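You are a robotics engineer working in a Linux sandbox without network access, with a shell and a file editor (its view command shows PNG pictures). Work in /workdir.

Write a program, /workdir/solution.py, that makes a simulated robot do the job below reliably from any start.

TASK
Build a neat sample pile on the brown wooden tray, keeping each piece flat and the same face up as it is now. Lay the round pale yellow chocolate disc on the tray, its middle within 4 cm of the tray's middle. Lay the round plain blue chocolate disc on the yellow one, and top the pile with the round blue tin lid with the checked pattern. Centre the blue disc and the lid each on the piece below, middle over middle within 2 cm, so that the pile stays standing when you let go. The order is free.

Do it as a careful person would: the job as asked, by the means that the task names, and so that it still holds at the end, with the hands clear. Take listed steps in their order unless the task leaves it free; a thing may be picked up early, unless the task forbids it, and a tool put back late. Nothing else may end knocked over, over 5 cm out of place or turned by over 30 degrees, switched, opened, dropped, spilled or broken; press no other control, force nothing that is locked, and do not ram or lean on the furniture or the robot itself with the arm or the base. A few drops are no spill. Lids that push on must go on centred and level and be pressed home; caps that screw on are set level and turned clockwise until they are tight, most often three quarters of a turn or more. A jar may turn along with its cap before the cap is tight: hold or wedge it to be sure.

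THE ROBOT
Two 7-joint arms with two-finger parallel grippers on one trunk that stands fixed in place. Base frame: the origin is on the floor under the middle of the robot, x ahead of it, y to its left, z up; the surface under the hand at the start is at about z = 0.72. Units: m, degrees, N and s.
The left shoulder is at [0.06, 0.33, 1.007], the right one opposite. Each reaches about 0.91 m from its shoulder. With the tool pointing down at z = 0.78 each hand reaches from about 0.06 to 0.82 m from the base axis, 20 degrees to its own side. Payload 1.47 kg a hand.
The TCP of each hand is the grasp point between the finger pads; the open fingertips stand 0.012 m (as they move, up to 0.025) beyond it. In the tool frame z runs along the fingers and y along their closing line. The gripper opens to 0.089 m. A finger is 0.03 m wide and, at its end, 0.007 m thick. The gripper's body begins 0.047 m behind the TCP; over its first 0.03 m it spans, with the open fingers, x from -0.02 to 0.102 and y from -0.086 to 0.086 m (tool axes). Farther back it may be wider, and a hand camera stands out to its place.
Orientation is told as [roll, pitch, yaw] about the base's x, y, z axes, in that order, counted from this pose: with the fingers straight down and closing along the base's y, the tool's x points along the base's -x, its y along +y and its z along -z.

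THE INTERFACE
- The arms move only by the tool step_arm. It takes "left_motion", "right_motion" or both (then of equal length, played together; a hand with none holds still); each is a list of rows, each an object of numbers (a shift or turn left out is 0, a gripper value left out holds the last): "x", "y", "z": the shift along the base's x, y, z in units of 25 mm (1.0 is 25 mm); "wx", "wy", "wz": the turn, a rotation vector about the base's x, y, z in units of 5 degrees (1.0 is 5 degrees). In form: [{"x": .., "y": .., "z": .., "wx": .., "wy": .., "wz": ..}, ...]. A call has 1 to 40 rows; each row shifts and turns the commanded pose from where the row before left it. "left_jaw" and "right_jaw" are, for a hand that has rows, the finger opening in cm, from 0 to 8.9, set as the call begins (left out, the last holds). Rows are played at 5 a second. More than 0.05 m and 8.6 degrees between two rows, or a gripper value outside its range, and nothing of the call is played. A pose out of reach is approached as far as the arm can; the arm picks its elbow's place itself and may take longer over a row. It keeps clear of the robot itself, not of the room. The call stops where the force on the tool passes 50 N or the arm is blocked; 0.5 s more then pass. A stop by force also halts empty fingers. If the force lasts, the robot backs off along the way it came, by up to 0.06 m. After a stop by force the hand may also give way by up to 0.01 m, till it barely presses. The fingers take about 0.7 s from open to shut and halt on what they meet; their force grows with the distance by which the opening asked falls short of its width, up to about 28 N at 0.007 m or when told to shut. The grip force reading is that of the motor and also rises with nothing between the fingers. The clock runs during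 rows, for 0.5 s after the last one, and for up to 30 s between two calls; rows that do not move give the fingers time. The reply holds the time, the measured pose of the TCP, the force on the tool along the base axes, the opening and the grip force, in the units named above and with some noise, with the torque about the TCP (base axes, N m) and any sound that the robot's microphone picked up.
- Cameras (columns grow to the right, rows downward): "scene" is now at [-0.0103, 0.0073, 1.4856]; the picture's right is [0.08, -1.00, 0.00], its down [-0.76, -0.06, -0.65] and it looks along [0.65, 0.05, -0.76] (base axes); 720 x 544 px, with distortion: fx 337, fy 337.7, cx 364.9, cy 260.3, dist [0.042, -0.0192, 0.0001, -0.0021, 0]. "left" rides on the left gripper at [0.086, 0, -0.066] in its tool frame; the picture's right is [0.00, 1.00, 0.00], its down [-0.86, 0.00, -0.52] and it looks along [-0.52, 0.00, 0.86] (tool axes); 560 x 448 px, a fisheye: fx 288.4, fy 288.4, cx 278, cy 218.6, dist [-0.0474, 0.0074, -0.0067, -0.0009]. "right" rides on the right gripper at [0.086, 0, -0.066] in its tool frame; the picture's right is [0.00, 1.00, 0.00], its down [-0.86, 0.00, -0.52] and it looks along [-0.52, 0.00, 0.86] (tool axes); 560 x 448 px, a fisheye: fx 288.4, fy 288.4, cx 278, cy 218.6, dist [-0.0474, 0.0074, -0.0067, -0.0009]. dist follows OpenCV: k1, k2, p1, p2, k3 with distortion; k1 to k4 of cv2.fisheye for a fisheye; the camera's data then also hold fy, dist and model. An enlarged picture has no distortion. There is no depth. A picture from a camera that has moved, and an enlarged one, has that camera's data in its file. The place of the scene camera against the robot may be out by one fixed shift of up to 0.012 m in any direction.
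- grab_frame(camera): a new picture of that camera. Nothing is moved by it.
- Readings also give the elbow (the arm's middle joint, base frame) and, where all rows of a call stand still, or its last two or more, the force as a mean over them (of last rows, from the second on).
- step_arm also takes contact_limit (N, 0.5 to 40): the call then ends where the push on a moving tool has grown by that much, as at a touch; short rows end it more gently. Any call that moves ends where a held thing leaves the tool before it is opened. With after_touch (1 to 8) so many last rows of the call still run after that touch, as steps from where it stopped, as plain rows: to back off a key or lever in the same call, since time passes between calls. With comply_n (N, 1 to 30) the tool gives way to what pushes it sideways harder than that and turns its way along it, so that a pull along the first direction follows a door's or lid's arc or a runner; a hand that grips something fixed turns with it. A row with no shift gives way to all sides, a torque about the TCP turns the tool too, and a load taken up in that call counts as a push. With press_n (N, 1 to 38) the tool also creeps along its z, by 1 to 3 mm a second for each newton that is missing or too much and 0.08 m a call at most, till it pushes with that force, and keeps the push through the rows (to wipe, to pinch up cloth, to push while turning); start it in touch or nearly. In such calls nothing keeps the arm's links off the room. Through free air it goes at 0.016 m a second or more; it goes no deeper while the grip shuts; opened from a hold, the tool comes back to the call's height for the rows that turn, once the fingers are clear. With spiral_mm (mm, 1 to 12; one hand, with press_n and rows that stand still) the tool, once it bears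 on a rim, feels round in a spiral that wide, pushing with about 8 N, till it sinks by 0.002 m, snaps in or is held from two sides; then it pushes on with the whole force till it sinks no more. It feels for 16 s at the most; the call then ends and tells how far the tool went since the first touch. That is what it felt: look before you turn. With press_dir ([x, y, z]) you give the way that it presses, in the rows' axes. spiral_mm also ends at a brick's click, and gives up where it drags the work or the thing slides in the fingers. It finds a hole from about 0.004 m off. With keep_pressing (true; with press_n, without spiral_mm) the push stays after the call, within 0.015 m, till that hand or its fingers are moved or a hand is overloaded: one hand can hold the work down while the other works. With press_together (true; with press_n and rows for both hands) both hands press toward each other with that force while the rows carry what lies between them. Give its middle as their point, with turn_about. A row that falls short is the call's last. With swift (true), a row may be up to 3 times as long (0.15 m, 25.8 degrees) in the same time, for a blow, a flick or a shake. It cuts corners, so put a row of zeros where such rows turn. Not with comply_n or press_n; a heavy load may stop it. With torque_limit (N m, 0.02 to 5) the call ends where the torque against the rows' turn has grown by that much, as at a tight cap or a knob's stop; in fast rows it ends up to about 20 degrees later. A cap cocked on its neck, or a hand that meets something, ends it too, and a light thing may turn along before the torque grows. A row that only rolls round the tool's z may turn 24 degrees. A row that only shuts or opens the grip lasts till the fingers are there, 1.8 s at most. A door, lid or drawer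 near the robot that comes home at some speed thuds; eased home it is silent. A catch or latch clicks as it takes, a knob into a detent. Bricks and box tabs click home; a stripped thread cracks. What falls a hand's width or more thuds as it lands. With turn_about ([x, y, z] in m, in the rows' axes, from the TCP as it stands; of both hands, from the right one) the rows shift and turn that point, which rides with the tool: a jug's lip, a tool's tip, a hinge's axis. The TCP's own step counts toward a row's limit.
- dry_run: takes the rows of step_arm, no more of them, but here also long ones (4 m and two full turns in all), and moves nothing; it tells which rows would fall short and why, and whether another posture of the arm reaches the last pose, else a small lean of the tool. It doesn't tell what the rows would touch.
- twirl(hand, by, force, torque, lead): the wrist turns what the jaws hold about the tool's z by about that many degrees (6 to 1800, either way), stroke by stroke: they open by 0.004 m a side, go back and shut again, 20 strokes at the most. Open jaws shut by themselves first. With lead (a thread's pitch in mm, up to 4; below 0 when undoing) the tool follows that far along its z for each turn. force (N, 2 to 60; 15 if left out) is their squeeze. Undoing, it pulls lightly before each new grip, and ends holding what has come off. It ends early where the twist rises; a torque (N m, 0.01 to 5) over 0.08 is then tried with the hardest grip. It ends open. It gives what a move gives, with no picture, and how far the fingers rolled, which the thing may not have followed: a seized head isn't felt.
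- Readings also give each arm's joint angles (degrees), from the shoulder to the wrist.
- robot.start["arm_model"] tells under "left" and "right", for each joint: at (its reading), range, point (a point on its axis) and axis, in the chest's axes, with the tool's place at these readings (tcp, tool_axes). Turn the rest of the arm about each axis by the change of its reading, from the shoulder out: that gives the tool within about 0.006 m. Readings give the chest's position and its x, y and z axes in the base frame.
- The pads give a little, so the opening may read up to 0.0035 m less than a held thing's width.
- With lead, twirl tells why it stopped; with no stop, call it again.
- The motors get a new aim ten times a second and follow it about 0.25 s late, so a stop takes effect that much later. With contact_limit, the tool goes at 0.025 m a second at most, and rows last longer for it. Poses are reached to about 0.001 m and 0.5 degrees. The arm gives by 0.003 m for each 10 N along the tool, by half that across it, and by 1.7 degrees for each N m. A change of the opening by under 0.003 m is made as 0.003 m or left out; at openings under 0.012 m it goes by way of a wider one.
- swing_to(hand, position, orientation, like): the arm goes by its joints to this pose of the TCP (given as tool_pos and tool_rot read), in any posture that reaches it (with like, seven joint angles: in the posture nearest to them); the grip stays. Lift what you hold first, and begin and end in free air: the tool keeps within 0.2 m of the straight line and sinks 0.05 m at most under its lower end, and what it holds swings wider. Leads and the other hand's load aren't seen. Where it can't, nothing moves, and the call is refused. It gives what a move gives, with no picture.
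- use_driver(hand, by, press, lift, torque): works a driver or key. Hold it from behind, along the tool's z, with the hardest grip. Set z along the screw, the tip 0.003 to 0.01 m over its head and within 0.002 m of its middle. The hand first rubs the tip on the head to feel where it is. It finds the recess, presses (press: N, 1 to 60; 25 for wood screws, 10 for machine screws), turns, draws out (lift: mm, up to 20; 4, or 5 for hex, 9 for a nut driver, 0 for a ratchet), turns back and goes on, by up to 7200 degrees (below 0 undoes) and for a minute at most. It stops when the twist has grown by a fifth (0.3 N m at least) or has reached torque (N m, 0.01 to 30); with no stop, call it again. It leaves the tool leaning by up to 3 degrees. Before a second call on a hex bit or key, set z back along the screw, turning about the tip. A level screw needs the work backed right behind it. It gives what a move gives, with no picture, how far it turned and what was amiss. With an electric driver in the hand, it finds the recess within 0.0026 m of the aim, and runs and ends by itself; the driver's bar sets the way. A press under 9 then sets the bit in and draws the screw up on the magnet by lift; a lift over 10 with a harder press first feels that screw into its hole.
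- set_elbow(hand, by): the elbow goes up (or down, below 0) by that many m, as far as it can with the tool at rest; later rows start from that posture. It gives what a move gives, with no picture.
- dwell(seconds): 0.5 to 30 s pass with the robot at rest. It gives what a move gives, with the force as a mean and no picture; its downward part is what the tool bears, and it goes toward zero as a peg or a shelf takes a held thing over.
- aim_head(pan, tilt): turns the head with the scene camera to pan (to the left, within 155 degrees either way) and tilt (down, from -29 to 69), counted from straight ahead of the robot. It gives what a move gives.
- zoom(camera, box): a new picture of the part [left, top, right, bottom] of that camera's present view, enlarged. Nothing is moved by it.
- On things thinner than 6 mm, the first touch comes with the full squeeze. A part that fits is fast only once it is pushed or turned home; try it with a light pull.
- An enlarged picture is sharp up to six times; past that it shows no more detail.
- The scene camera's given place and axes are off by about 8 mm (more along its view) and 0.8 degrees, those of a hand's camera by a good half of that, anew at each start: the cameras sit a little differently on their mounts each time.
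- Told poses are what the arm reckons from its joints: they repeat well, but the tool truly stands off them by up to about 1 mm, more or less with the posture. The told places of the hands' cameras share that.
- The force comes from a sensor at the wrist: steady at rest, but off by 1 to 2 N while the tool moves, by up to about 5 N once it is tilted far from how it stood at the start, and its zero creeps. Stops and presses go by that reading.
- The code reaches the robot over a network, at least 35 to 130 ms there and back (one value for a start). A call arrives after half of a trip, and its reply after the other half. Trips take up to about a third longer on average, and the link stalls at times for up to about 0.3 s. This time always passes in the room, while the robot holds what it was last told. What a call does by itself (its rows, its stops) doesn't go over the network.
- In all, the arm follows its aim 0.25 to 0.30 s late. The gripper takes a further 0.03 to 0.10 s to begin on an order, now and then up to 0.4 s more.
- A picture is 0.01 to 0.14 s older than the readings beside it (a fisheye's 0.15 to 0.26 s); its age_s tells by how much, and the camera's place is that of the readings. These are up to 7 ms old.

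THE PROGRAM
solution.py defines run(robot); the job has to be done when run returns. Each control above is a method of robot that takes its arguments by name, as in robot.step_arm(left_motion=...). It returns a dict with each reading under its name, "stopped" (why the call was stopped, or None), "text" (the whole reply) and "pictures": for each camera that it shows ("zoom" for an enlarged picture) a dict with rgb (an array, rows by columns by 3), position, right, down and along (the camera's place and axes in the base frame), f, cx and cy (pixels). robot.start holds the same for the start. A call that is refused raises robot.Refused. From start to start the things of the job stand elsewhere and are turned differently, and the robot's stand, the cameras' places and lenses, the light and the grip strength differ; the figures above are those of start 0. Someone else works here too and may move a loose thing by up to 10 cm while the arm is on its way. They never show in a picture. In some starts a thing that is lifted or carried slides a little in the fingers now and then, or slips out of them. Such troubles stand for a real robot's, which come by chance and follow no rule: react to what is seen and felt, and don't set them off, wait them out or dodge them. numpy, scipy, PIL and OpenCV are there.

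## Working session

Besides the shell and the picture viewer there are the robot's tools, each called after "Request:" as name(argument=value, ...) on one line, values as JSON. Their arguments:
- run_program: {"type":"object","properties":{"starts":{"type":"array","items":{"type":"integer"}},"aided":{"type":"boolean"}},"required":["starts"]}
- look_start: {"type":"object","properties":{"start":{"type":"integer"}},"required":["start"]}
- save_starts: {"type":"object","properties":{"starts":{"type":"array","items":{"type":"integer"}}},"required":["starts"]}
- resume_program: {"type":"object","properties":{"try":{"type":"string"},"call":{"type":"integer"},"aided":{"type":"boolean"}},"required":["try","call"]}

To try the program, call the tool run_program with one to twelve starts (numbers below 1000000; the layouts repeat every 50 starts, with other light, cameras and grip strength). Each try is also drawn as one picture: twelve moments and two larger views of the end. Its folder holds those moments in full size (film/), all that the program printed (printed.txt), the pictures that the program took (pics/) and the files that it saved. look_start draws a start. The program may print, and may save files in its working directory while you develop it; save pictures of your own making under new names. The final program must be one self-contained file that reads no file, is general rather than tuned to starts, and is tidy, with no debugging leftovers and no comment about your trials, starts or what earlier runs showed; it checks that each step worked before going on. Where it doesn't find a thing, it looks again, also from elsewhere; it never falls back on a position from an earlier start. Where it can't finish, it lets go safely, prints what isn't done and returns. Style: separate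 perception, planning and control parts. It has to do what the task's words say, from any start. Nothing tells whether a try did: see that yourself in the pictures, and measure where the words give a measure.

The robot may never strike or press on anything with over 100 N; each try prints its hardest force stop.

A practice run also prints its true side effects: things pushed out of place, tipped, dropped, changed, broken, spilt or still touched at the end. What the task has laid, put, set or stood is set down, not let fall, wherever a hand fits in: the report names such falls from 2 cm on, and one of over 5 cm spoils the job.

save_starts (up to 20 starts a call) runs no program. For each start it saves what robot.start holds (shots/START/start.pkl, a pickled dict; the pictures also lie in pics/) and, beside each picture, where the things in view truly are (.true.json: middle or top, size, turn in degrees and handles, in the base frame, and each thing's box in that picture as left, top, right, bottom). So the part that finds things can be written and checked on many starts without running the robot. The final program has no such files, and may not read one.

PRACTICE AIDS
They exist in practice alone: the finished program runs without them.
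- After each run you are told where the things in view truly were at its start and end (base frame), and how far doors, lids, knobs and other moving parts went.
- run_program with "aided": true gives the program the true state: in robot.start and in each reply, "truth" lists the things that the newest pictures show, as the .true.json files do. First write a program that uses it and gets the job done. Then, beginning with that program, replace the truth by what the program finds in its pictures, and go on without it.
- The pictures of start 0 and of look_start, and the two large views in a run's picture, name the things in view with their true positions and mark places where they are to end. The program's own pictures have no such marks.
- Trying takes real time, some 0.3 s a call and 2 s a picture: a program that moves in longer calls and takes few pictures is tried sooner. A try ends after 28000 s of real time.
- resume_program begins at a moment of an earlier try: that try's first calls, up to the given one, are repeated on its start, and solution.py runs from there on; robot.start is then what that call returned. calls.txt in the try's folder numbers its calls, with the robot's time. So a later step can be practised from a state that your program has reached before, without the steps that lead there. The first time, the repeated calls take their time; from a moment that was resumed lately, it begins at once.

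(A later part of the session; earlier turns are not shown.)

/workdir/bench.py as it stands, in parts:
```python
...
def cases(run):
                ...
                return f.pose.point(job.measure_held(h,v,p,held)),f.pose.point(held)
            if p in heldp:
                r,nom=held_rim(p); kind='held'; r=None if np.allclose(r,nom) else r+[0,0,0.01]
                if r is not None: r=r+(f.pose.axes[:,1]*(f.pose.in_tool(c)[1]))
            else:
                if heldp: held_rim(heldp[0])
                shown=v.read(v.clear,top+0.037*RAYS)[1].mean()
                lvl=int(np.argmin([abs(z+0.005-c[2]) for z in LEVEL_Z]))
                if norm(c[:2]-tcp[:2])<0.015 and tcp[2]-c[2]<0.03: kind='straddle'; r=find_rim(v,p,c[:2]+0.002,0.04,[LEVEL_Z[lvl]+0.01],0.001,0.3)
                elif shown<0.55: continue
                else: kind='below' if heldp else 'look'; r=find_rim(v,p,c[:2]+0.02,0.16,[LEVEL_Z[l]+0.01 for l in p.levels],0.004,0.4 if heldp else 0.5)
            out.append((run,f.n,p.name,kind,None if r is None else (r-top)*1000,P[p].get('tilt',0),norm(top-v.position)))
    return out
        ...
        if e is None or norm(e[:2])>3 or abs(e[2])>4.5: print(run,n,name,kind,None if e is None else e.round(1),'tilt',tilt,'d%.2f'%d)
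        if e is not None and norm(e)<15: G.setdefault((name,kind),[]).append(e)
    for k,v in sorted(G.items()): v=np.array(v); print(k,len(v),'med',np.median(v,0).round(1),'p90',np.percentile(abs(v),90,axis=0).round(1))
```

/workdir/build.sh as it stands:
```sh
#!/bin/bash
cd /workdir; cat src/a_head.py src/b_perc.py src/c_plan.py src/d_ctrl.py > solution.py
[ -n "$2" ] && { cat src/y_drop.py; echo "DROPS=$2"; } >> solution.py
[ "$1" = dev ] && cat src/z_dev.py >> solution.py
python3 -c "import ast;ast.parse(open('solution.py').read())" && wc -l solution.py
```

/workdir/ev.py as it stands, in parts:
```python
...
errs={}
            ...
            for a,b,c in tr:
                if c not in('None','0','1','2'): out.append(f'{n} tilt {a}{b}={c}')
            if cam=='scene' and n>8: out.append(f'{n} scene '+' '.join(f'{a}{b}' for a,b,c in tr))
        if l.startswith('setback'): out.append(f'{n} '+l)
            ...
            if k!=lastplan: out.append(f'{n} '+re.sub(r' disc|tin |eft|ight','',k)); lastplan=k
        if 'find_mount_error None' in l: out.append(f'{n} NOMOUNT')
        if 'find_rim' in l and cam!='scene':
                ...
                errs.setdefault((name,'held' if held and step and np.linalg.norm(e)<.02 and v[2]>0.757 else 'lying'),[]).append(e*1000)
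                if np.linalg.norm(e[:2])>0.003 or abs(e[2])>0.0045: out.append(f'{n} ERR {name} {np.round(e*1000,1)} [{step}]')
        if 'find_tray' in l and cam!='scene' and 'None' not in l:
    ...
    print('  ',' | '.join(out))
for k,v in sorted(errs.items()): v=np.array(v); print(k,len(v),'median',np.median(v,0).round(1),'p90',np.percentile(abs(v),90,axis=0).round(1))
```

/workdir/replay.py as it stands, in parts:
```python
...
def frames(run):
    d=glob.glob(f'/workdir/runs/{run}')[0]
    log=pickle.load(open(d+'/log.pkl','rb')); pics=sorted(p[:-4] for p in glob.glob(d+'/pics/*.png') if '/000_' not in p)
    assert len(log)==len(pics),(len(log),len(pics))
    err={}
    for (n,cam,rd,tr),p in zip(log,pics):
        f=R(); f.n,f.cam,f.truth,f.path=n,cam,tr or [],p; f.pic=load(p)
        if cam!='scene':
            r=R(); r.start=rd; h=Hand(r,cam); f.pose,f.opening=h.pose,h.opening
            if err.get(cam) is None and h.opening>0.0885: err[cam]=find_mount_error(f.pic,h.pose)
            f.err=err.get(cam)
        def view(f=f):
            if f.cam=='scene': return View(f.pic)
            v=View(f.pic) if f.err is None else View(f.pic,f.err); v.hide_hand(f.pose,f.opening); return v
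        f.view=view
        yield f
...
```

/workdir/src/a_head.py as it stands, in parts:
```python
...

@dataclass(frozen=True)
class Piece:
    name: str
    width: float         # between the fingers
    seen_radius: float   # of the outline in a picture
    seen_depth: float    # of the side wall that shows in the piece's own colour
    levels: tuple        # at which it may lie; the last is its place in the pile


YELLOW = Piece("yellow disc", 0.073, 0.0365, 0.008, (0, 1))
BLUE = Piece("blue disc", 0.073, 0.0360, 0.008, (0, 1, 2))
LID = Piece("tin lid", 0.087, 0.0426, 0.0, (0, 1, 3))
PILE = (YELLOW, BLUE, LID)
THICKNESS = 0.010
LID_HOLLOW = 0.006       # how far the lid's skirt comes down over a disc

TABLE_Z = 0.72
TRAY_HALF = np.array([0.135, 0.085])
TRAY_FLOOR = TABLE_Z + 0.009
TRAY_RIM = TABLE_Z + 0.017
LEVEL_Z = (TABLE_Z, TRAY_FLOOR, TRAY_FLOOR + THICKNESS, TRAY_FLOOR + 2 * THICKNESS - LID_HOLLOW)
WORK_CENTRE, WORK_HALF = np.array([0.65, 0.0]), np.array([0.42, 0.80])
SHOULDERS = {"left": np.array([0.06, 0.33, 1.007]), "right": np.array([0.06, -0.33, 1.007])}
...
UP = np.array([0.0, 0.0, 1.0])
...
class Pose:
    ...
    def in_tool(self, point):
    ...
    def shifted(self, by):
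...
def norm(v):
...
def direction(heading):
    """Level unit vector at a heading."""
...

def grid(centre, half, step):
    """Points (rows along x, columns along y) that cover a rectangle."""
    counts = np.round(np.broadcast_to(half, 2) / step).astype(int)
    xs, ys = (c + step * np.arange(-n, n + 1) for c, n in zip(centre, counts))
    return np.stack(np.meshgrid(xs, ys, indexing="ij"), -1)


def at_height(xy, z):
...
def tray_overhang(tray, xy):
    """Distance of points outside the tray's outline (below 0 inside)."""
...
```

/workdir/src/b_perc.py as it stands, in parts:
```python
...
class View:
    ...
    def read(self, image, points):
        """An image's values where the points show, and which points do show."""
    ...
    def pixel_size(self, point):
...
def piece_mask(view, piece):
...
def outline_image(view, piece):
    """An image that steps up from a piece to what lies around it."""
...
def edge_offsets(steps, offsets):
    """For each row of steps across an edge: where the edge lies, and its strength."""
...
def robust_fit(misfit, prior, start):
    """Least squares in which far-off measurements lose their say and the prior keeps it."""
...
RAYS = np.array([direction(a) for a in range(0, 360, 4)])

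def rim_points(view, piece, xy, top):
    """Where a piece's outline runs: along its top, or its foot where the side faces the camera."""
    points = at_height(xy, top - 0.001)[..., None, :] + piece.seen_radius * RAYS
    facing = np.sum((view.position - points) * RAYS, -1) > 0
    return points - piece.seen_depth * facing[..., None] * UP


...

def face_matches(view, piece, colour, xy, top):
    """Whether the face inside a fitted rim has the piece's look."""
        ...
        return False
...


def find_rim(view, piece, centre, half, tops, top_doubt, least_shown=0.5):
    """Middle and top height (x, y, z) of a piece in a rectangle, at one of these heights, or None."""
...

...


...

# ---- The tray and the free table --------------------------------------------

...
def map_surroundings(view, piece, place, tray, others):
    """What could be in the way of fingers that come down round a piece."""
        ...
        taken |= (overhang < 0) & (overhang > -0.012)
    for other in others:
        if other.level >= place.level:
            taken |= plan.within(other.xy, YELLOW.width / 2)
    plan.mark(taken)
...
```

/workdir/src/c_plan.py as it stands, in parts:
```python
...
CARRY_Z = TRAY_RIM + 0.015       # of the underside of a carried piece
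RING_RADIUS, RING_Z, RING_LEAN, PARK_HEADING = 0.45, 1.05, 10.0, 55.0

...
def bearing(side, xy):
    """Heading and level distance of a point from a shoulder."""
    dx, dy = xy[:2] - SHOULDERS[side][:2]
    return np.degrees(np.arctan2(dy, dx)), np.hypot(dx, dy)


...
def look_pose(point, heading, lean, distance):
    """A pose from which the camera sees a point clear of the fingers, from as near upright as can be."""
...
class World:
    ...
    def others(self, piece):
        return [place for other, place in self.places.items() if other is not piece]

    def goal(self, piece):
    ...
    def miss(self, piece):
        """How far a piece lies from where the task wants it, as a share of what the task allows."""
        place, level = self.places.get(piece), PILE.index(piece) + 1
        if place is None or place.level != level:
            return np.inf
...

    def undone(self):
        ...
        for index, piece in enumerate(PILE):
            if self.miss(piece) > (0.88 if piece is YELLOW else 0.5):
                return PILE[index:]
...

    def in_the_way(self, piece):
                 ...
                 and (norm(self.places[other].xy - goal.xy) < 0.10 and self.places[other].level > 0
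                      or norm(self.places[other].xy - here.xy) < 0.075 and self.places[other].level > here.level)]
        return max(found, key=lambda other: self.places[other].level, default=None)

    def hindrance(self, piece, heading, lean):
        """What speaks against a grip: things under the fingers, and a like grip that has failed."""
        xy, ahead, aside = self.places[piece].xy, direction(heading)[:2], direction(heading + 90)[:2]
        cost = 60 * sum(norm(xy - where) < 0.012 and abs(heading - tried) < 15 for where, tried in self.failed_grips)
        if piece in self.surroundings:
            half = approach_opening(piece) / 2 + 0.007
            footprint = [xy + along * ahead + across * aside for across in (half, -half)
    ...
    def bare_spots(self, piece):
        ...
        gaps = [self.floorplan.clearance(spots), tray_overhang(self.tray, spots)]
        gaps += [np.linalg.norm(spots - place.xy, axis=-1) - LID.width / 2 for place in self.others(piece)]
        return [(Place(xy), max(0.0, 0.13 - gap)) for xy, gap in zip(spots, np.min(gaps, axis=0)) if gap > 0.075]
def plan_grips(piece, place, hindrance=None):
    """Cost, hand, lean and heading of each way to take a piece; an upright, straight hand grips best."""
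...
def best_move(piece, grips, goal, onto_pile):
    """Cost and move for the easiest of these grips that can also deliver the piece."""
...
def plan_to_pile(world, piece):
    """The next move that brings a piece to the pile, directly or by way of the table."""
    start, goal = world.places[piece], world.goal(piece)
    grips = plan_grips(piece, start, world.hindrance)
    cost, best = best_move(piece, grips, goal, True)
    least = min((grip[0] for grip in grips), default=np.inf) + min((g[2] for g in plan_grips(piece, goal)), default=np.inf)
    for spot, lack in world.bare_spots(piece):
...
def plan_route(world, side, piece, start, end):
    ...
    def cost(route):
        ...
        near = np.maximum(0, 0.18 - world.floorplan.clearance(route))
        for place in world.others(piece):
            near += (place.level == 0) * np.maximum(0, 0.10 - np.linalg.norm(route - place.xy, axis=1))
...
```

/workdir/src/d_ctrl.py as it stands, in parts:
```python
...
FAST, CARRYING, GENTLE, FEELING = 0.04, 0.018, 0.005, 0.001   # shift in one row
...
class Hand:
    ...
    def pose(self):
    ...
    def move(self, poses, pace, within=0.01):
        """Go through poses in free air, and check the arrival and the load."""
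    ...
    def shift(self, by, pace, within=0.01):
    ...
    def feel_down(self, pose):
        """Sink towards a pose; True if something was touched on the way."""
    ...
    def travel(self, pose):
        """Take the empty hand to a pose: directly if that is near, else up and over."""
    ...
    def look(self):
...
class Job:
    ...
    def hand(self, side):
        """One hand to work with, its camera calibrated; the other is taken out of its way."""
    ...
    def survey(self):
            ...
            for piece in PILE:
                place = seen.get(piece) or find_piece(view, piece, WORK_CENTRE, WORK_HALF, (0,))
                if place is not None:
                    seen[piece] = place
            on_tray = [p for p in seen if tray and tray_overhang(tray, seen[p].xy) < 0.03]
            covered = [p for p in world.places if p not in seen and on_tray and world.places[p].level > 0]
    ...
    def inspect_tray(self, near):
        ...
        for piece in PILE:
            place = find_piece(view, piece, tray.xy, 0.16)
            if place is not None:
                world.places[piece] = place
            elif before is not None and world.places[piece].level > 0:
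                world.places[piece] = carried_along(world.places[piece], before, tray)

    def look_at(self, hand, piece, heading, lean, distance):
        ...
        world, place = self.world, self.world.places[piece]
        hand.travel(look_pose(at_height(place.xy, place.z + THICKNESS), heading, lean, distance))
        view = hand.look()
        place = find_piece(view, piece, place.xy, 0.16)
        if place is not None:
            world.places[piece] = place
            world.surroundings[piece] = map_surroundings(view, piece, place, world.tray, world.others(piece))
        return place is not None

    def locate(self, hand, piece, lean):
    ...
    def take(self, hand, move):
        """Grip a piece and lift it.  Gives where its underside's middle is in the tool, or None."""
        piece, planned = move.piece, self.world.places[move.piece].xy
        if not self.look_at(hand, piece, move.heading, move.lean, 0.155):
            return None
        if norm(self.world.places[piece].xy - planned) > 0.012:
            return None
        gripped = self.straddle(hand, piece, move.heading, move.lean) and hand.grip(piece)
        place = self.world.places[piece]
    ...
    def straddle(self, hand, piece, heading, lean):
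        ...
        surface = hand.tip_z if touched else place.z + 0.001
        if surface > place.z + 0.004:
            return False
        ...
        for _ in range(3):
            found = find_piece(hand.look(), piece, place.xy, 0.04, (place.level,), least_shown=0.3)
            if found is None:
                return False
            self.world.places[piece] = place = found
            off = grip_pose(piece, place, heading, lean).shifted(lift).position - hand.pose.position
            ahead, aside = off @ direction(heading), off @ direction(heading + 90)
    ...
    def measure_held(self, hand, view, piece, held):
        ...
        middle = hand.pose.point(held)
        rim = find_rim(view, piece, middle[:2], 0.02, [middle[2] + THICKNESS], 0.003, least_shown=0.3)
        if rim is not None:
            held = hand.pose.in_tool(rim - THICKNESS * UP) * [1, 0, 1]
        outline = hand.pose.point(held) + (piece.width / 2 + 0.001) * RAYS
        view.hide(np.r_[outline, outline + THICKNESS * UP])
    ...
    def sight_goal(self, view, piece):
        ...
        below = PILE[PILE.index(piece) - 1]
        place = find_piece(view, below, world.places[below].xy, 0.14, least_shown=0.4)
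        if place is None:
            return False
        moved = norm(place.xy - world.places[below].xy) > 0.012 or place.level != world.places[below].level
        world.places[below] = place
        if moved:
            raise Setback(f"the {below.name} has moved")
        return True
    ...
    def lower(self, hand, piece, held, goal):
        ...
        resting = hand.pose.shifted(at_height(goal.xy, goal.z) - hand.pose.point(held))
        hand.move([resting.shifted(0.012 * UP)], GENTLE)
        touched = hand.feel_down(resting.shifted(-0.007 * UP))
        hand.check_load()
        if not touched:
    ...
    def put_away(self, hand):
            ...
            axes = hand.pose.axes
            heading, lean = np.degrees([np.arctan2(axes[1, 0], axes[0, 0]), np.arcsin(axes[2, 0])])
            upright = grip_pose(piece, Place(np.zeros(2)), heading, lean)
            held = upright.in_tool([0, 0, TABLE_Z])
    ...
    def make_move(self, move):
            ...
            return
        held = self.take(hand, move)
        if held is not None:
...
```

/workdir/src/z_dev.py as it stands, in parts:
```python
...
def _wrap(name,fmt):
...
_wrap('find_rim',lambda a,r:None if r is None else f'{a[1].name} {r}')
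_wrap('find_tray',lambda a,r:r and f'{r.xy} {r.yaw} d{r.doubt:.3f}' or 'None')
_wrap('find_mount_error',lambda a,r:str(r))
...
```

```bash
cd /workdir && python3 - <<'E'
def sub(f,a,b):
    s=open(f).read(); assert s.count(a)==1,(f,a,s.count(a))
    open(f,'w').write(s.replace(a,b))
def between(f,a,b,new):
    s=open(f).read(); i=s.index(a); j=s.index(b,i) if b else len(s)
    open(f,'w').write(s[:i]+new+s[j:])
A,B,C,D='src/a_head.py','src/b_perc.py','src/c_plan.py','src/d_ctrl.py'
between(A,'@dataclass\nclass Place:','@dataclass\nclass Tray:','''@dataclass
class Place:
    xy: np.ndarray
    level: int = 0        # on the table, on the tray, second or third in the pile
    rise: float = 0.0     # of the middle, when the piece lies askew with one side on a ledge
    uphill: float = 0.0   # heading towards that ledge

    @property
    def z(self):
        """Height of the middle of the underside of a piece that lies here."""
        return LEVEL_Z[self.level] + self.rise

    @property
    def top(self):
        return at_height(self.xy, self.z + THICKNESS)


''')
sub(A,'''def grid(centre''','''def heading_of(vector):
    return float(np.degrees(np.arctan2(vector[1], vector[0])))


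def grid(centre''')
between(B,'def rim_points(','def face_matches(','''def tipped(tilt):
    """Axes of a face that is turned out of level about x and y (radians)."""
    return Rotation.from_rotvec([tilt[0], tilt[1], 0.0]).as_matrix()


def rim_points(view, piece, top, axes=np.eye(3)):
    """Where a piece's outline runs: along its top, or its foot where the side faces the camera.

    Gives the points, the outward direction at each, and their depth under the top.
    """
    rays = RAYS @ axes.T
    points = top[..., None, :] + piece.seen_radius * rays
    depths = 0.001 + piece.seen_depth * (np.sum((view.position - points) * rays, -1) > 0)
    return points - depths[..., None] * axes[:, 2], rays, depths


def rim_steps(view, piece, image, points, rays, gap):
    """The step of the outline image across the rim at these points, and where it shows."""
    inside, inside_shows = view.read(image, points - gap * rays)
    outside, outside_shows = view.read(image, points + gap * rays)
    step, shows = outside - inside, inside_shows & outside_shows
    if piece is YELLOW:
        step = np.maximum(step, -step * 1.5)   # glare on the table is paler still
    return step * shows, shows


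def fit_rim(view, piece, image, top, top_doubt, level):
    """Fit the middle of the top, level or askew, to the rim.  Also gives the shares of it that show and that fit."""
    pixel = view.pixel_size(top)
    tolerance = max(0.0011, 0.6 * pixel)
    state = np.r_[top, 0.0, 0.0]
    for span in (3.0, 2.0, 1.5) if level else (8.0, 5.0, 3.0, 1.5):
        offsets = np.arange(-span * tolerance, span * tolerance, 0.25 * pixel)
        rim, rays, depths = rim_points(view, piece, state[:3], tipped(state[3:]))
        steps, shows = rim_steps(view, piece, image, rim[:, None] + offsets[:, None] * rays[:, None],
                                 rays[:, None], 1.5 * pixel)
        offset, strength = edge_offsets(steps, offsets)
        shows = shows.all(1)
        found = shows & (strength > 0.06)
        sights = (rim + offset[:, None] * rays - view.position)[found]

        def misfit(s):
            axes = tipped(s[3:])
            eye, along = (view.position - s[:3]) @ axes, sights @ axes
            edge = eye - along * ((eye[2] + depths[found]) / along[:, 2])[:, None]
            return np.linalg.norm(edge[:, :2], axis=1) - piece.seen_radius

        def prior(s):
            return np.r_[(s[2] - top[2]) / top_doubt, s[3:] / (0.001 if level else 0.15)]

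        if found.sum() < 12:
            return top, 0.0, 0.0
        state = robust_fit(lambda s: misfit(s) / (0.6 * tolerance), prior, state)
    return state[:3], shows.mean(), np.sum(np.abs(misfit(state)) < tolerance) / shows.sum()


''')
between(B,'def find_rim(','# ---- The tray and the free table','''def find_top(view, piece, centre, half, heights, top_doubt=0.0013, least_shown=0.5):
    """The middle (x, y, z) of the top of a piece in a rectangle, near one of these heights, or None."""
    colour, image = piece_mask(view, piece).astype(np.float32), outline_image(view, piece)
    step = 0.003
    spots = grid(centre, np.add(half, piece.seen_radius), step)
    coloured, shows = view.read(colour, at_height(spots, np.mean(heights)))
    size = 2 * int(piece.seen_radius / step) + 1
    disc = cv2.getStructuringElement(cv2.MORPH_ELLIPSE, (size, size)).astype(np.float32)
    share = cv2.filter2D((coloured * shows).astype(np.float32), -1, disc / disc.sum(), borderType=cv2.BORDER_CONSTANT)
    around = cv2.blur((coloured * shows).astype(np.float32), (2 * size, 2 * size))
    promise = np.where(share > 0.2, share - around, 0)

    best, best_fit = None, 0.6
    for _ in range(6):
        if promise.max() <= 0.08:
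            break
        seed = spots.reshape(-1, 2)[promise.argmax()]
        promise[np.linalg.norm(spots - seed, axis=-1) < 0.025] = 0
        gap = max(0.0025, 1.2 * view.pixel_size(at_height(seed, heights[0])))
        guesses = np.concatenate([at_height(grid(seed, 0.021, 0.003).reshape(-1, 2), z) for z in heights])
        steps = rim_steps(view, piece, image, rim_points(view, piece, guesses)[0], RAYS, gap)[0]
        guess = guesses[np.clip(steps, 0, 0.3).mean(1).argmax()]
        top, shown, fit = fit_rim(view, piece, image, guess, top_doubt, level=True)
        if fit < 0.88:
            askew = fit_rim(view, piece, image, guess, top_doubt, level=False)
            if askew[2] > max(fit + 0.12, 0.75):
                top, shown, fit = askew[0], askew[1], askew[2] - 0.12
        if (shown >= least_shown and fit > best_fit and np.all(np.abs(top[:2] - centre) <= np.add(half, 0.005))
                and face_matches(view, piece, colour, top[:2], top[2])):
            best, best_fit = top, fit
    return best


def resting_place(piece, top, tray, others):
    """How a piece rests whose top is seen here: flat, or askew on the tray's rim or on another piece."""
    xy, radius = top[:2], piece.width / 2
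    outside = tray_overhang(tray, xy) + 0.002
    outward = [tray_overhang(tray, xy + 0.001 * step) + 0.002 - outside for step in np.eye(2)]
    ledges = [(abs(outside), TRAY_RIM, outward)]
    ledges += [(norm(place.xy - xy) - other.width / 2, place.top[2], place.xy - xy) for other, place in others.items()]
    level = int(outside < 0)
    options = [Place(xy, flat) for flat in piece.levels if abs(outside) > radius - 0.006]
    for gap, height, towards in ledges:
        if 0 <= gap < radius + 0.002 and height > LEVEL_Z[level]:
            rise = radius * np.sin(np.arctan2(height - LEVEL_Z[level], radius + gap))
            options.append(Place(xy, level, rise, heading_of(towards)))
    return min(options, key=lambda place: abs(place.top[2] - top[2]))


def find_piece(view, piece, near, half, tray, others, least_shown=0.5):
    """The place of a piece that lies within a rectangle, or None."""
    top = find_top(view, piece, near, half, [LEVEL_Z[level] + THICKNESS for level in piece.levels], least_shown=least_shown)
    return None if top is None else resting_place(piece, top, tray, others)


''')
sub(B,'''    for other in others:
        if other.level >= place.level:
''','''    for other in others.values():
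        if other.top[2] > place.z + 0.002:
''')
# planning
sub(C,'''        return [place for other, place in self.places.items() if other is not piece]
''','''        return {other: place for other, place in self.places.items() if other is not piece}

    def sight(self, view, piece, near, half, least_shown=0.5):
        """Take a piece's place from a view.  False if it doesn't show there."""
        place = find_piece(view, piece, near, half, self.tray, self.others(piece), least_shown)
        if place is not None:
            self.places[piece] = place
        return place is not None
''')
sub(C,"if place is None or place.level != level:","if place is None or place.level != level or place.rise:")
sub(C,"if self.miss(piece) > (0.88 if piece is YELLOW else 0.5):","if self.miss(piece) > GOOD_ENOUGH[piece]:")
sub(C,"RING_RADIUS, RING_Z,","GOOD_ENOUGH = {YELLOW: 0.88, BLUE: 0.5, LID: 0.32}   # shares of the miss that the task allows\nRING_RADIUS, RING_Z,")
sub(C,"< 0.075 and self.places[other].level > here.level)]","< 0.08 and self.places[other].z > here.z + 0.002)]")
sub(C,"key=lambda other: self.places[other].level, default=None","key=lambda other: self.places[other].z, default=None")
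sub(C,'''        """What speaks against a grip: things under the fingers, and a like grip that has failed."""
        xy, ahead, aside = self.places[piece].xy, direction(heading)[:2], direction(heading + 90)[:2]
        cost = 60 * sum(norm(xy - where) < 0.012 and abs(heading - tried) < 15 for where, tried in self.failed_grips)
        if piece in self.surroundings:
''','''        """What speaks against a grip: a like one that failed, jaws not across a slope, things under the fingers."""
        place, ahead, aside = self.places[piece], direction(heading)[:2], direction(heading + 90)[:2]
        xy = place.xy
        cost = 60 * sum(norm(xy - where) < 0.012 and abs(heading - tried) < 15 for where, tried in self.failed_grips)
        if place.rise:
            cost += 150 * abs(aside @ direction(place.uphill)[:2])
        elif piece in self.surroundings:
''')
sub(C,"- LID.width / 2 for place in self.others(piece)]","- LID.width / 2 for place in self.others(piece).values()]")
sub(C,"        for place in world.others(piece):","        for place in world.others(piece).values():")
sub(C,'''    """The next move that brings a piece to the pile, directly or by way of the table."""
    start, goal = world.places[piece], world.goal(piece)
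    grips = plan_grips(piece, start, world.hindrance)
    cost, best = best_move(piece, grips, goal, True)
''','''    """The next move that brings a piece to the pile: directly, or by way of the table, where it is laid flat."""
    start, goal = world.places[piece], world.goal(piece)
    grips = plan_grips(piece, start, world.hindrance)
    cost, best = (np.inf, None) if start.rise else best_move(piece, grips, goal, True)
''')
sub(C,'''    dx, dy = xy[:2] - SHOULDERS[side][:2]
    return np.degrees(np.arctan2(dy, dx)), np.hypot(dx, dy)
''','''    reach = xy[:2] - SHOULDERS[side][:2]
    return heading_of(reach), norm(reach)
''')
# control
sub(D,'''                place = seen.get(piece) or find_piece(view, piece, WORK_CENTRE, WORK_HALF, (0,))
                if place is not None:
                    seen[piece] = place
''','''                if piece not in seen:
                    top = find_top(view, piece, WORK_CENTRE, WORK_HALF, [TABLE_Z + THICKNESS], 0.0003)
                    if top is not None:
                        seen[piece] = Place(top[:2])
''')
sub(D,'''            place = find_piece(view, piece, tray.xy, 0.16)
            if place is not None:
                world.places[piece] = place
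            elif before is not None and world.places[piece].level > 0:
''','''            if not world.sight(view, piece, tray.xy, 0.18) and before is not None and world.places[piece].level > 0:
''')
sub(D,'''        hand.travel(look_pose(at_height(place.xy, place.z + THICKNESS), heading, lean, distance))
        view = hand.look()
        place = find_piece(view, piece, place.xy, 0.16)
        if place is not None:
            world.places[piece] = place
            world.surroundings[piece] = map_surroundings(view, piece, place, world.tray, world.others(piece))
        return place is not None
''','''        hand.travel(look_pose(place.top, heading, lean, distance))
        view = hand.look()
        if not world.sight(view, piece, place.xy, 0.16):
            return False
        world.surroundings[piece] = map_surroundings(view, piece, world.places[piece], world.tray, world.others(piece))
        return True
''')
sub(D,'''        piece, planned = move.piece, self.world.places[move.piece].xy
''','''        piece, planned = move.piece, self.world.places[move.piece]
''')
sub(D,'''        if norm(self.world.places[piece].xy - planned) > 0.012:
            return None
''','''        if norm(self.world.places[piece].top - planned.top) > 0.008:
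            return None
''')
sub(D,"if surface > place.z + 0.004:","if surface > place.z + (0.006 if place.rise else 0.004):")
sub(D,'''            found = find_piece(hand.look(), piece, place.xy, 0.04, (place.level,), least_shown=0.3)
            if found is None:
                return False
            self.world.places[piece] = place = found
''','''            top = find_top(hand.look(), piece, place.xy, 0.04, [place.top[2]], 0.0003, least_shown=0.3)
            if top is None:
                return False
            place.xy = top[:2]
''')
sub(D,'''        rim = find_rim(view, piece, middle[:2], 0.02, [middle[2] + THICKNESS], 0.003, least_shown=0.3)
        if rim is not None:
            held = hand.pose.in_tool(rim - THICKNESS * UP) * [1, 0, 1]
''','''        top = find_top(view, piece, middle[:2], 0.02, [middle[2] + THICKNESS], 0.001, least_shown=0.3)
        if top is not None:
            held = hand.pose.in_tool(top - THICKNESS * UP) * [1, 0, 1]
''')
sub(D,'''        place = find_piece(view, below, world.places[below].xy, 0.14, least_shown=0.4)
        if place is None:
            return False
        moved = norm(place.xy - world.places[below].xy) > 0.012 or place.level != world.places[below].level
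        world.places[below] = place
        if moved:
''','''        before = world.places[below]
        if not world.sight(view, below, before.xy, 0.14, least_shown=0.4):
            return False
        if norm(world.places[below].top - before.top) > 0.008:
''')
sub(D,'''        hand.move([resting.shifted(0.012 * UP)], GENTLE)
        touched = hand.feel_down(resting.shifted(-0.007 * UP))
''','''        hand.shift((resting.position - hand.pose.position) * [1, 1, 0], GENTLE)
        touched = hand.feel_down(resting.shifted(-0.007 * UP))
''')
sub(D,"            heading, lean = np.degrees([np.arctan2(axes[1, 0], axes[0, 0]), np.arcsin(axes[2, 0])])\n","            heading, lean = heading_of(axes[:, 0]), np.degrees(np.arcsin(axes[2, 0]))\n")
sub(D,'''        held = self.take(hand, move)''','''        held = self.take(hand, move)''')
E
sed -i 's/find_rim/find_top/g' src/z_dev.py ev.py
python3 - <<'E'
s=open('/workdir/bench.py').read()
s=s.replace("r=find_rim(v,p,c[:2]+0.002,0.04,[LEVEL_Z[lvl]+0.01],0.001,0.3)","r=find_top(v,p,c[:2]+0.002,0.04,[top[2]],0.0003,0.3)")
s=s.replace("r=find_rim(v,p,c[:2]+0.02,0.16,[LEVEL_Z[l]+0.01 for l in p.levels],0.004,0.4 if heldp else 0.5)","r=find_top(v,p,c[:2]+0.02,0.16,[LEVEL_Z[l]+0.01 for l in p.levels],0.0013,0.4 if heldp else 0.5)")
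s=s.replace("G.setdefault((name,kind),[])","G.setdefault((name,kind+('-tilt' if tilt>4 else '')),[])")
open('/workdir/bench.py','w').write(s)
s=open('/workdir/replay.py').read()
s=s.replace("if err.get(cam) is None and h.opening>0.0885:","if err.get(cam) is None and h.opening>0.088:")
open('/workdir/replay.py','w').write(s)
s=open('/workdir/src/z_dev.py').read()
s=s.replace("_wrap('find_tray'","_wrap('resting_place',lambda a,r:f'ASKEW {a[0].name} L{r.level} rise {r.rise:.4f} up {r.uphill:.0f}' if r.rise else None)\n_wrap('find_tray'")
open('/workdir/src/z_dev.py','w').write(s)
E
time python3 bench.py '005*' '006*' '007*'
```

```text
005_start17 46 blue disc look [-0.9 -3.1 -1.4] tilt 0 d0.12
005_start6 40 blue disc look [ -2.8 -23.5  -0.5] tilt 0 d0.18
006_start3 35 blue disc look [-4.3  1.2  1.2] tilt 0 d0.31
006_start3 37 blue disc look [-3.8  0.9 -0.4] tilt 0 d0.35
006_start3 40 tin lid look None tilt 0 d0.25
006_start9 69 blue disc look [ 1.8 -3.7  3.6] tilt 0 d0.31
006_start9 71 tin lid look [11.2  5.4  8.2] tilt 0 d0.34
007_start4 17 yellow disc look [-3.2  6.7 -1.9] tilt 0 d0.18
007_start4 37 yellow disc look [-1.3 -0.3 -4.7] tilt 17 d0.29
007_start4 41 blue disc look [-6.2  6.  -2.7] tilt 0 d0.32
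007_start4 50 yellow disc look [ 2.  -0.4 -5.8] tilt 17 d0.20
007_start4 72 yellow disc look [ 0.9 -0.1 -4.6] tilt 16 d0.20
007_start4 90 yellow disc look [ 2.2  0.2 -4.7] tilt 16 d0.16
007_start4 97 yellow disc look [ 1.4 -0.5 -5.5] tilt 16 d0.19
007_start4 99 yellow disc look [ 1.3 -0.5 -5.2] tilt 16 d0.15
007_start4 108 yellow disc look [ 1.9 -0.5 -4.9] tilt 16 d0.20
007_start4 110 blue disc look [-7.2  5.3 -7.3] tilt 0 d0.30
007_start4 119 yellow disc look [ 1.3  0.1 -4.6] tilt 16 d0.16
007_start4 153 blue disc look [-6.7  5.3 -2.7] tilt 0 d0.31
007_start4 162 yellow disc look [ 1.7 -0.9 -5.6] tilt 17 d0.20
007_start4 171 yellow disc look [ 1.5 -0.6 -5.7] tilt 16 d0.20
007_start4 182 yellow disc look [ 1.4 -0.6 -5.5] tilt 16 d0.20
007_start4 184 yellow disc look [ 1.2 -0.3 -5.5] tilt 16 d0.16
007_start4 224 blue disc look [-6.   5.  -7.3] tilt 0 d0.30
007_start4 254 yellow disc look [ 1.3 -0.7 -5.5] tilt 16 d0.20
007_start4 256 yellow disc look [ 1.2 -0.6 -5.6] tilt 16 d0.16
007_start4 277 yellow disc look [ 1.9 -0.  -6.1] tilt 16 d0.20
007_start4 420 tin lid look [ -4.5  -0.2 -13.8] tilt 13 d0.29
007_start4 444 tin lid held [-0.8  0.2 -4.9] tilt 7 d0.13
('blue disc', 'below') 12 med [-0.7 -0.4 -0.5] p90 [1.1 1.1 1.2]
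('blue disc', 'held') 24 med [ 0.1 -0.  -1.2] p90 [2.  0.6 2.8]
('blue disc', 'look') 82 med [-0.  -0.2 -0.1] p90 [1.4 1.8 3. ]
('blue disc', 'straddle') 17 med [-0.  -0.4 -0.4] p90 [1.  1.3 0.9]
('tin lid', 'below') 3 med [ 2.  -0.6  0.3] p90 [2.6 0.8 0.8]
('tin lid', 'held') 20 med [-0.2 -0.  -1.1] p90 [1.6 0.5 2.7]
('tin lid', 'held-tilt') 4 med [-1.2  0.3 -1.1] p90 [1.3 0.4 3.8]
('tin lid', 'look') 81 med [-0.3 -0.3 -0.1] p90 [1.5 1.3 2.1]
('tin lid', 'look-tilt') 3 med [ 1.9 -1.  -4.1] p90 [ 4.   1.1 11.9]
('tin lid', 'straddle') 13 med [-0.4 -0.4 -0.3] p90 [0.9 1.3 0.9]
('tin lid', 'straddle-tilt') 2 med [-0.3  0.4 -0.3] p90 [0.3 0.5 0.4]
('yellow disc', 'below') 11 med [ 0.2  0.2 -0.3] p90 [0.9 1.  1.7]
('yellow disc', 'held') 26 med [ 0.1 -0.1 -0.8] p90 [1.  0.3 2.2]
('yellow disc', 'held-tilt') 3 med [-1.4  0.4 -2. ] p90 [1.6 0.4 2.1]
('yellow disc', 'look') 61 med [ 0.1  0.1 -0.2] p90 [0.9 1.4 2.7]
('yellow disc', 'look-tilt') 55 med [ 1.7 -0.1 -4. ] p90 [2.2 0.6 5.5]
('yellow disc', 'straddle') 17 med [-0.3 -0.2 -0.9] p90 [0.7 1.3 1.2]
('yellow disc', 'straddle-tilt') 23 med [-0.8  0.3 -0.6] p90 [1.2 1.  0.7]
real	1m14.027s
user	1m50.854s
sys	0m3.555s
```

```bash
cd /workdir && python3 - <<'E'
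s=open('ev.py').read()
s=s.replace("if c not in('None','0','1','2'): out.append(f'{n} tilt {a}{b}={c}')","if c not in('None','0','1','2') and (cam=='scene' or 'carry' in step): out.append(f'{n} tilt {a}={c}')")
s=s.replace("        if 'find_mount_error None'","        if 'ASKEW' in l and l!=prev: out.append(f'{n} '+l.split('ASKEW ')[1]); prev=l\n        if m and 'release set_jaw' in l and 'take' in l: out.append(f'{n} FAILEDGRIP')\n        if 'find_mount_error None'")
s=s.replace("if np.linalg.norm(e[:2])>0.003 or abs(e[2])>0.0045:","if (np.linalg.norm(e[:2])>0.004 or abs(e[2])>0.006) and 'inspect' not in step:")
s=s.replace("if cam=='scene' and n>8: out.append(f'{n} scene '+' '.join(f'{a}{b}' for a,b,c in tr))","if cam=='scene' and n>8: out.append(f'{n} scene')")
s=s.replace("for k,v in sorted(errs.items())","for k,v in sorted(errs.items())*0")
open('ev.py','w').write(s)
E
./build.sh dev "{'y':[('rim',0.015)],'b':[('rim',-0.02),('pile',0.045)],'t':[('rim',0.02),('pile',0.05)]}"
```

```text
1332 solution.py
```

Request:
run_program(starts=[4,10], aided=true)

```text
start 4: the program ran to its end; ended at 748 s after 325 calls; force stops 0; side effects: none; picture: runs/008_start4/film.png
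truly, at the start (base frame, m): chocolate disc middle [0.481, -0.004, 0.725], turned 20.0 degrees; walnut tray top [0.818, 0.144, 0.729], turned -12.0 degrees; chocolate disc middle [0.491, 0.304, 0.725], turned -98.0 degrees; tin lid middle [0.507, 0.111, 0.725], turned 95.0 degrees; coin dish middle [0.644, -0.233, 0.728], turned 90.0 degrees; wooden pen holder middle [0.81, -0.19, 0.77], turned 69.0 degrees; flask cap middle [0.763, -0.374, 0.919], turned 95.0 degrees; tea flask middle [0.763, -0.374, 0.822], turned 95.0 degrees
truly, at the end (base frame, m): chocolate disc middle [0.821, 0.14, 0.734], turned 48.0 degrees; walnut tray top [0.821, 0.142, 0.729], turned -12.0 degrees; tin lid middle [0.822, 0.139, 0.748], turned 125.0 degrees; pot lid middle [0.692, -0.525, 0.938], turned 67.0 degrees; white serving dish middle [0.581, -0.841, 0.731], turned 99.0 degrees
truly, parts that move: milk chocolate stock box lid turns from 0 (shut) to 150 (open) degrees: -0 at the start, -0 to -0 on the way, -0 at the end; matcha chocolate stock box lid turns from 0 (shut) to 150 (open) degrees: -0 at the start, -0 to -0 on the way, -0 at the end; nut chocolate stock box lid turns from 0 (shut) to 150 (open) degrees: -0 at the start, -0 to -0 on the way, -0 at the end
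26 setback: FORCED DROP yellow disc rim 0.015
66 setback: the yellow disc slipped out of the left hand
114 setback: FORCED DROP blue disc rim -0.02
159 setback: FORCED DROP blue disc pile 0.045
204 setback: FORCED DROP tin lid rim 0.02
273 setback: FORCED DROP tin lid pile 0.05
325 the pile stands on the tray

start 10: the program ran to its end; ended at 1206 s after 534 calls; force stops 0; side effects: none; picture: runs/008_start10/film.png
truly, at the start (base frame, m): chocolate disc middle [0.392, -0.427, 0.725], turned 1.0 degrees; walnut tray top [0.774, -0.192, 0.729], turned -170.0 degrees; chocolate disc middle [0.571, 0.066, 0.725], turned -40.0 degrees; tin lid middle [0.482, -0.144, 0.725], turned 86.0 degrees; coin dish middle [0.559, -0.506, 0.728], turned 81.0 degrees; flask cap middle [0.652, -0.664, 0.919], turned 86.0 degrees; walnut tray middle [0.774, -0.192, 0.728], turned -170.0 degrees; wooden pen holder middle [0.73, -0.492, 0.77], turned 60.0 degrees; tea flask middle [0.652, -0.664, 0.822], turned 86.0 degrees; pot lid middle [0.556, -0.801, 0.938], turned 58.0 degrees
truly, at the end (base frame, m): chocolate disc middle [0.797, -0.211, 0.734], turned 22.0 degrees; walnut tray top [0.774, -0.192, 0.729], turned -170.0 degrees; chocolate disc middle [0.8, -0.211, 0.745], turned -55.0 degrees; tin lid middle [0.801, -0.211, 0.748], turned 37.0 degrees; pot lid middle [0.556, -0.801, 0.938], turned 58.0 degrees; steel water pot middle [0.571, -0.779, 0.822], turned 58.0 degrees; flask cap middle [0.652, -0.664, 0.919], turned 86.0 degrees; tea flask middle [0.652, -0.664, 0.822], turned 86.0 degrees; white serving dish middle [0.402, -0.985, 0.731], turned 90.0 degrees; coin dish middle [0.559, -0.506, 0.728], turned 81.0 degrees
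truly, parts that move: milk chocolate stock box lid turns from 0 (shut) to 150 (open) degrees: -0 at the start, -0 to -0 on the way, -0 at the end; matcha chocolate stock box lid turns from 0 (shut) to 150 (open) degrees: -0 at the start, -0 to -0 on the way, -0 at the end; nut chocolate stock box lid turns from 0 (shut) to 150 (open) degrees: -0 at the start, -0 to -0 on the way, -0 at the end; fruit chocolate stock box lid turns from 0 (shut) to 150 (open) degrees: -0 at the start, -0 to -0 on the way, -0 at the end; dated stock box lid turns from 0 (shut) to 150 (open) degrees: -0 at the start, -0 to -0 on the way, -0 at the end
26 setback: FORCED DROP yellow disc rim 0.015
61 setback: the yellow disc slipped out of the right hand
120 setback: FORCED DROP blue disc rim -0.02
165 setback: FORCED DROP blue disc pile 0.045
231 setback: FORCED DROP tin lid rim 0.02
270 setback: FORCED DROP tin lid pile 0.05
329 setback: the blue disc is not where it was seen
463 setback: the yellow disc has moved
534 the pile stands on the tray
```

```bash
cd /workdir && ls && python3 ev.py '008*' 2>&1 | head -120
```

```text
bench.py
build.sh
ev.py
fing.py
geo.py
mont.py
pics
replay.py
runs
shots
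show.sh
solution.py
src
start0
stats.py
stats2.py
summ.py
t_dbg.py
t_perc.py
t_plan.py
tmp
== 008_start10
   12 yellow r lean 5 turn 0 L1 | 26 setback: FORCED DROP yellow disc rim 0.015 | 30 tilt cho=17 | 30 scene | 33 yellow disc L0 rise 0.0095 up -170 | 33 yellow r lean 0 turn 0 L0 | 35 yellow disc L0 rise 0.0093 up -170 | 37 ERR yellow [ 8.3  2.  -4.1] [look_at travel] | 37 yellow disc L0 rise 0.0110 up -170 | 39 yellow disc L0 rise 0.0093 up -170 | 41 ERR yellow [ 8.2  2.1 -4. ] [look_at travel] | 41 yellow disc L0 rise 0.0109 up -170 | 43 yellow disc L0 rise 0.0093 up -170 | 45 ERR yellow [ 8.3  1.9 -4.3] [look_at travel] | 45 yellow disc L0 rise 0.0110 up -170 | 47 yellow disc L0 rise 0.0093 up -170 | 49 yellow disc L0 rise 0.0094 up -170 | 58 tilt cho=17 | 61 setback: the yellow disc slipped out of the right hand | 66 scene | 69 yellow r lean 5 turn 0 L1 | 80 FAILEDGRIP | 81 yellow r lean 5 turn -20 L1 | 83 yellow r lean 5 turn 0 L1 | 106 blue r lean 5 turn 0 L2 | 120 setback: FORCED DROP blue disc rim -0.02 | 124 tilt cho=3 | 124 scene | 127 yellow disc L1 rise 0.0007 up -163 | 127 blue disc L1 rise 0.0059 up 10 | 127 blue r lean 0 turn 0 L0 | 129 blue disc L1 rise 0.0057 up 10 | 131 blue disc L1 rise 0.0059 up 10 | 148 yellow r lean 5 turn 10 L0 | 151 blue r lean 5 turn 0 L2 | 165 setback: FORCED DROP blue disc pile 0.045 | 169 tilt cho=15 | 169 scene | 172 blue disc L1 rise 0.0083 up 10 | 172 blue r lean 0 turn 0 L0 | 174 blue disc L1 rise 0.0077 up 10 | 185 tilt cho=15 | 193 blue r lean 5 turn 0 L2 | 218 lid r lean 5 turn 0 L3 | 231 setback: FORCED DROP tin lid rim 0.02 | 235 tilt tin=13 | 235 scene | 238 tin lid L0 rise 0.0089 up -170 | 238 lid r lean 0 turn 0 L0 | 240 ERR tin [ -0.2   0.1 -10. ] [look_at travel] | 240 tin lid L0 rise 0.0091 up -170 | 242 tin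 lid L0 rise 0.0090 up -170 | 250 tilt tin=13 | 258 lid r lean 5 turn 0 L3 | 270 setback: FORCED DROP tin lid pile 0.05 | 274 tilt tin=10 | 274 scene | 276 tilt tin=10 | 276 scene | 278 tilt tin=10 | 278 scene | 281 tin lid L1 rise 0.0044 up -170 | 281 lid r lean 0 turn 0 L0 | 283 tin lid L1 rise 0.0078 up 12 | 285 tin lid L1 rise 0.0077 up 12 | 290 FAILEDGRIP | 291 lid r lean 0 turn 20 L0 | 293 tin lid L1 rise 0.0077 up 13 | 300 FAILEDGRIP | 301 lid r lean 0 turn 0 L0 | 303 tin lid L1 rise 0.0078 up 13 | 310 FAILEDGRIP | 311 lid r lean 0 turn -20 L0 | 315 ERR tin [ -3.5   1.9 -12. ] [look_at travel] | 315 tin lid L1 rise 0.0044 up -170 | 320 FAILEDGRIP | 321 lid r lean 0 turn -40 L0 | 323 ERR tin [-4.8  0.1 -9. ] [look_at travel] | 323 tin lid L1 rise 0.0076 up 11 | 323 lid r lean 0 turn 40 L0 | 325 ERR tin [ 51.3   6.3 -30.3] [look_at travel] | 325 blue r lean 5 turn 0 L2 | 329 setback: the blue disc is not where it was seen | 332 tilt tin=10 | 332 scene | 334 tilt tin=10 | 334 scene | 336 tilt tin=10 | 336 scene | 339 tin lid L1 rise 0.0044 up -170 | 339 lid r lean 0 turn -40 L0 | 341 tin lid L1 rise 0.0078 up 13 | 341 lid r lean 0 turn 40 L0 | 343 tin lid L1 rise 0.0077 up 12 | 348 FAILEDGRIP | 349 lid r lean 0 turn 20 L0 | 351 tin lid L1 rise 0.0077 up 10 | 351 lid r lean 0 turn -40 L0 | 358 FAILEDGRIP | 359 lid r lean 0 turn -20 L0 | 361 tin lid L1 rise 0.0078 up 17 | 361 lid r lean 0 turn 20 L0 | 368 FAILEDGRIP | 369 lid r lean 0 turn -20 L0 | 373 tin lid L1 rise 0.0077 up 18 | 378 FAILEDGRIP | 379 lid r lean 0 turn 0 L0 | 381 tin lid L1 rise 0.0077 up 21 | 381 lid r lean 0 turn 60 L0 | 383 tin lid L1 rise 0.0076 up 19 | 388 FAILEDGRIP | 389 lid r lean 0 turn 0 L0 | 391 tin lid L1 rise 0.0077 up 15 | 393 tin lid L1 rise 0.0077 up 16 | 398 FAILEDGRIP | 399 lid r lean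 0 turn -60 L0 | 401 tin lid L1 rise 0.0078 up 17 | 401 lid r lean 0 turn 40 L0 | 403 tin lid L1 rise 0.0080 up 16 | 408 FAILEDGRIP | 409 lid r lean 0 turn -60 L0 | 411 tin lid L1 rise 0.0078 up 17 | 411 lid r lean 0 turn 20 L0 | 413 tin lid L1 rise 0.0077 up 17 | 418 FAILEDGRIP | 419 lid r lean 0 turn -60 L0 | 423 ERR tin [-2.1  3.  -9.4] [look_at travel] | 423 tin lid L1 rise 0.0044 up -170 | 428 FAILEDGRIP | 429 lid r lean 0 turn -40 L0 | 431 tin lid L1 rise 0.0086 up 31 | 431 lid r lean 0 turn 20 L0 | 433 tin lid L1 rise 0.0085 up 32 | 449 blue r lean 5 turn 0 L2 | 452 blue r lean 15 turn 0 L2 | 463 setback: the yellow disc has moved | 475 scene | 477 scene | 479 scene | 482 blue r lean 10 turn 0 L2 | 508 lid r lean 15 turn 0 L3
== 008_start4
   12 yellow l lean 20 turn 0 L1 | 26 setback: FORCED DROP yellow disc rim 0.015 | 30 tilt cho=17 | 30 scene | 33 yellow disc L0 rise 0.0093 up 168 | 33 yellow l lean 0 turn 0 L0 | 46 tilt cho=18 | 54 yellow l lean 20 turn 0 L1 | 65 STOP[take]  the held thing left the tool; | 66 setback: the yellow disc slipped out of the left hand | 71 scene | 100 blue l lean 20 turn 0 L2 | 114 setback: FORCED DROP blue disc rim -0.02 | 118 tilt cho=3 | 118 scene | 121 yellow disc L1 rise 0.0008 up 144 | 121 blue disc L1 rise 0.0060 up -14 | 121 blue l lean 5 turn 0 L0 | 123 blue disc L1 rise 0.0059 up -14 | 134 tilt cho=3 | 142 yellow l lean 25 turn -20 L0 | 145 blue l lean 20 turn 0 L2 | 159 setback: FORCED DROP blue disc pile 0.045 | 163 tilt cho=4 | 163 scene | 179 tilt cho=4 | 181 tilt cho=4 | 191 lid l lean 20 turn 0 L3 | 204 setback: FORCED DROP tin lid rim 0.02 | 208 tilt tin=14 | 208 scene | 211 tin lid L0 rise 0.0095 up 168 | 211 lid l lean 0 turn 0 L0 | 215 tin lid L0 rise 0.0096 up 168 | 220 FAILEDGRIP | 221 lid l lean 0 turn 20 L0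 | 223 tin lid L0 rise 0.0095 up 168 | 225 tin lid L0 rise 0.0096 up 168 | 230 FAILEDGRIP | 231 lid l lean 0 turn 0 L0 | 233 tin lid L0 rise 0.0095 up 168 | 240 FAILEDGRIP | 241 lid l lean 0 turn -20 L0 | 245 tin lid L0 rise 0.0096 up 168 | 253 tilt tin=13 | 261 lid l lean 20 turn 0 L3 | 273 setback: FORCED DROP tin lid pile 0.05 | 277 tilt tin=11 | 277 scene | 280 tin lid L1 rise 0.0135 up -10 | 280 lid l lean 5 turn 0 L0 | 284 tin lid L1 rise 0.0135 up -11 | 292 tilt tin=11 | 300 lid l lean 20 turn 0 L3
```

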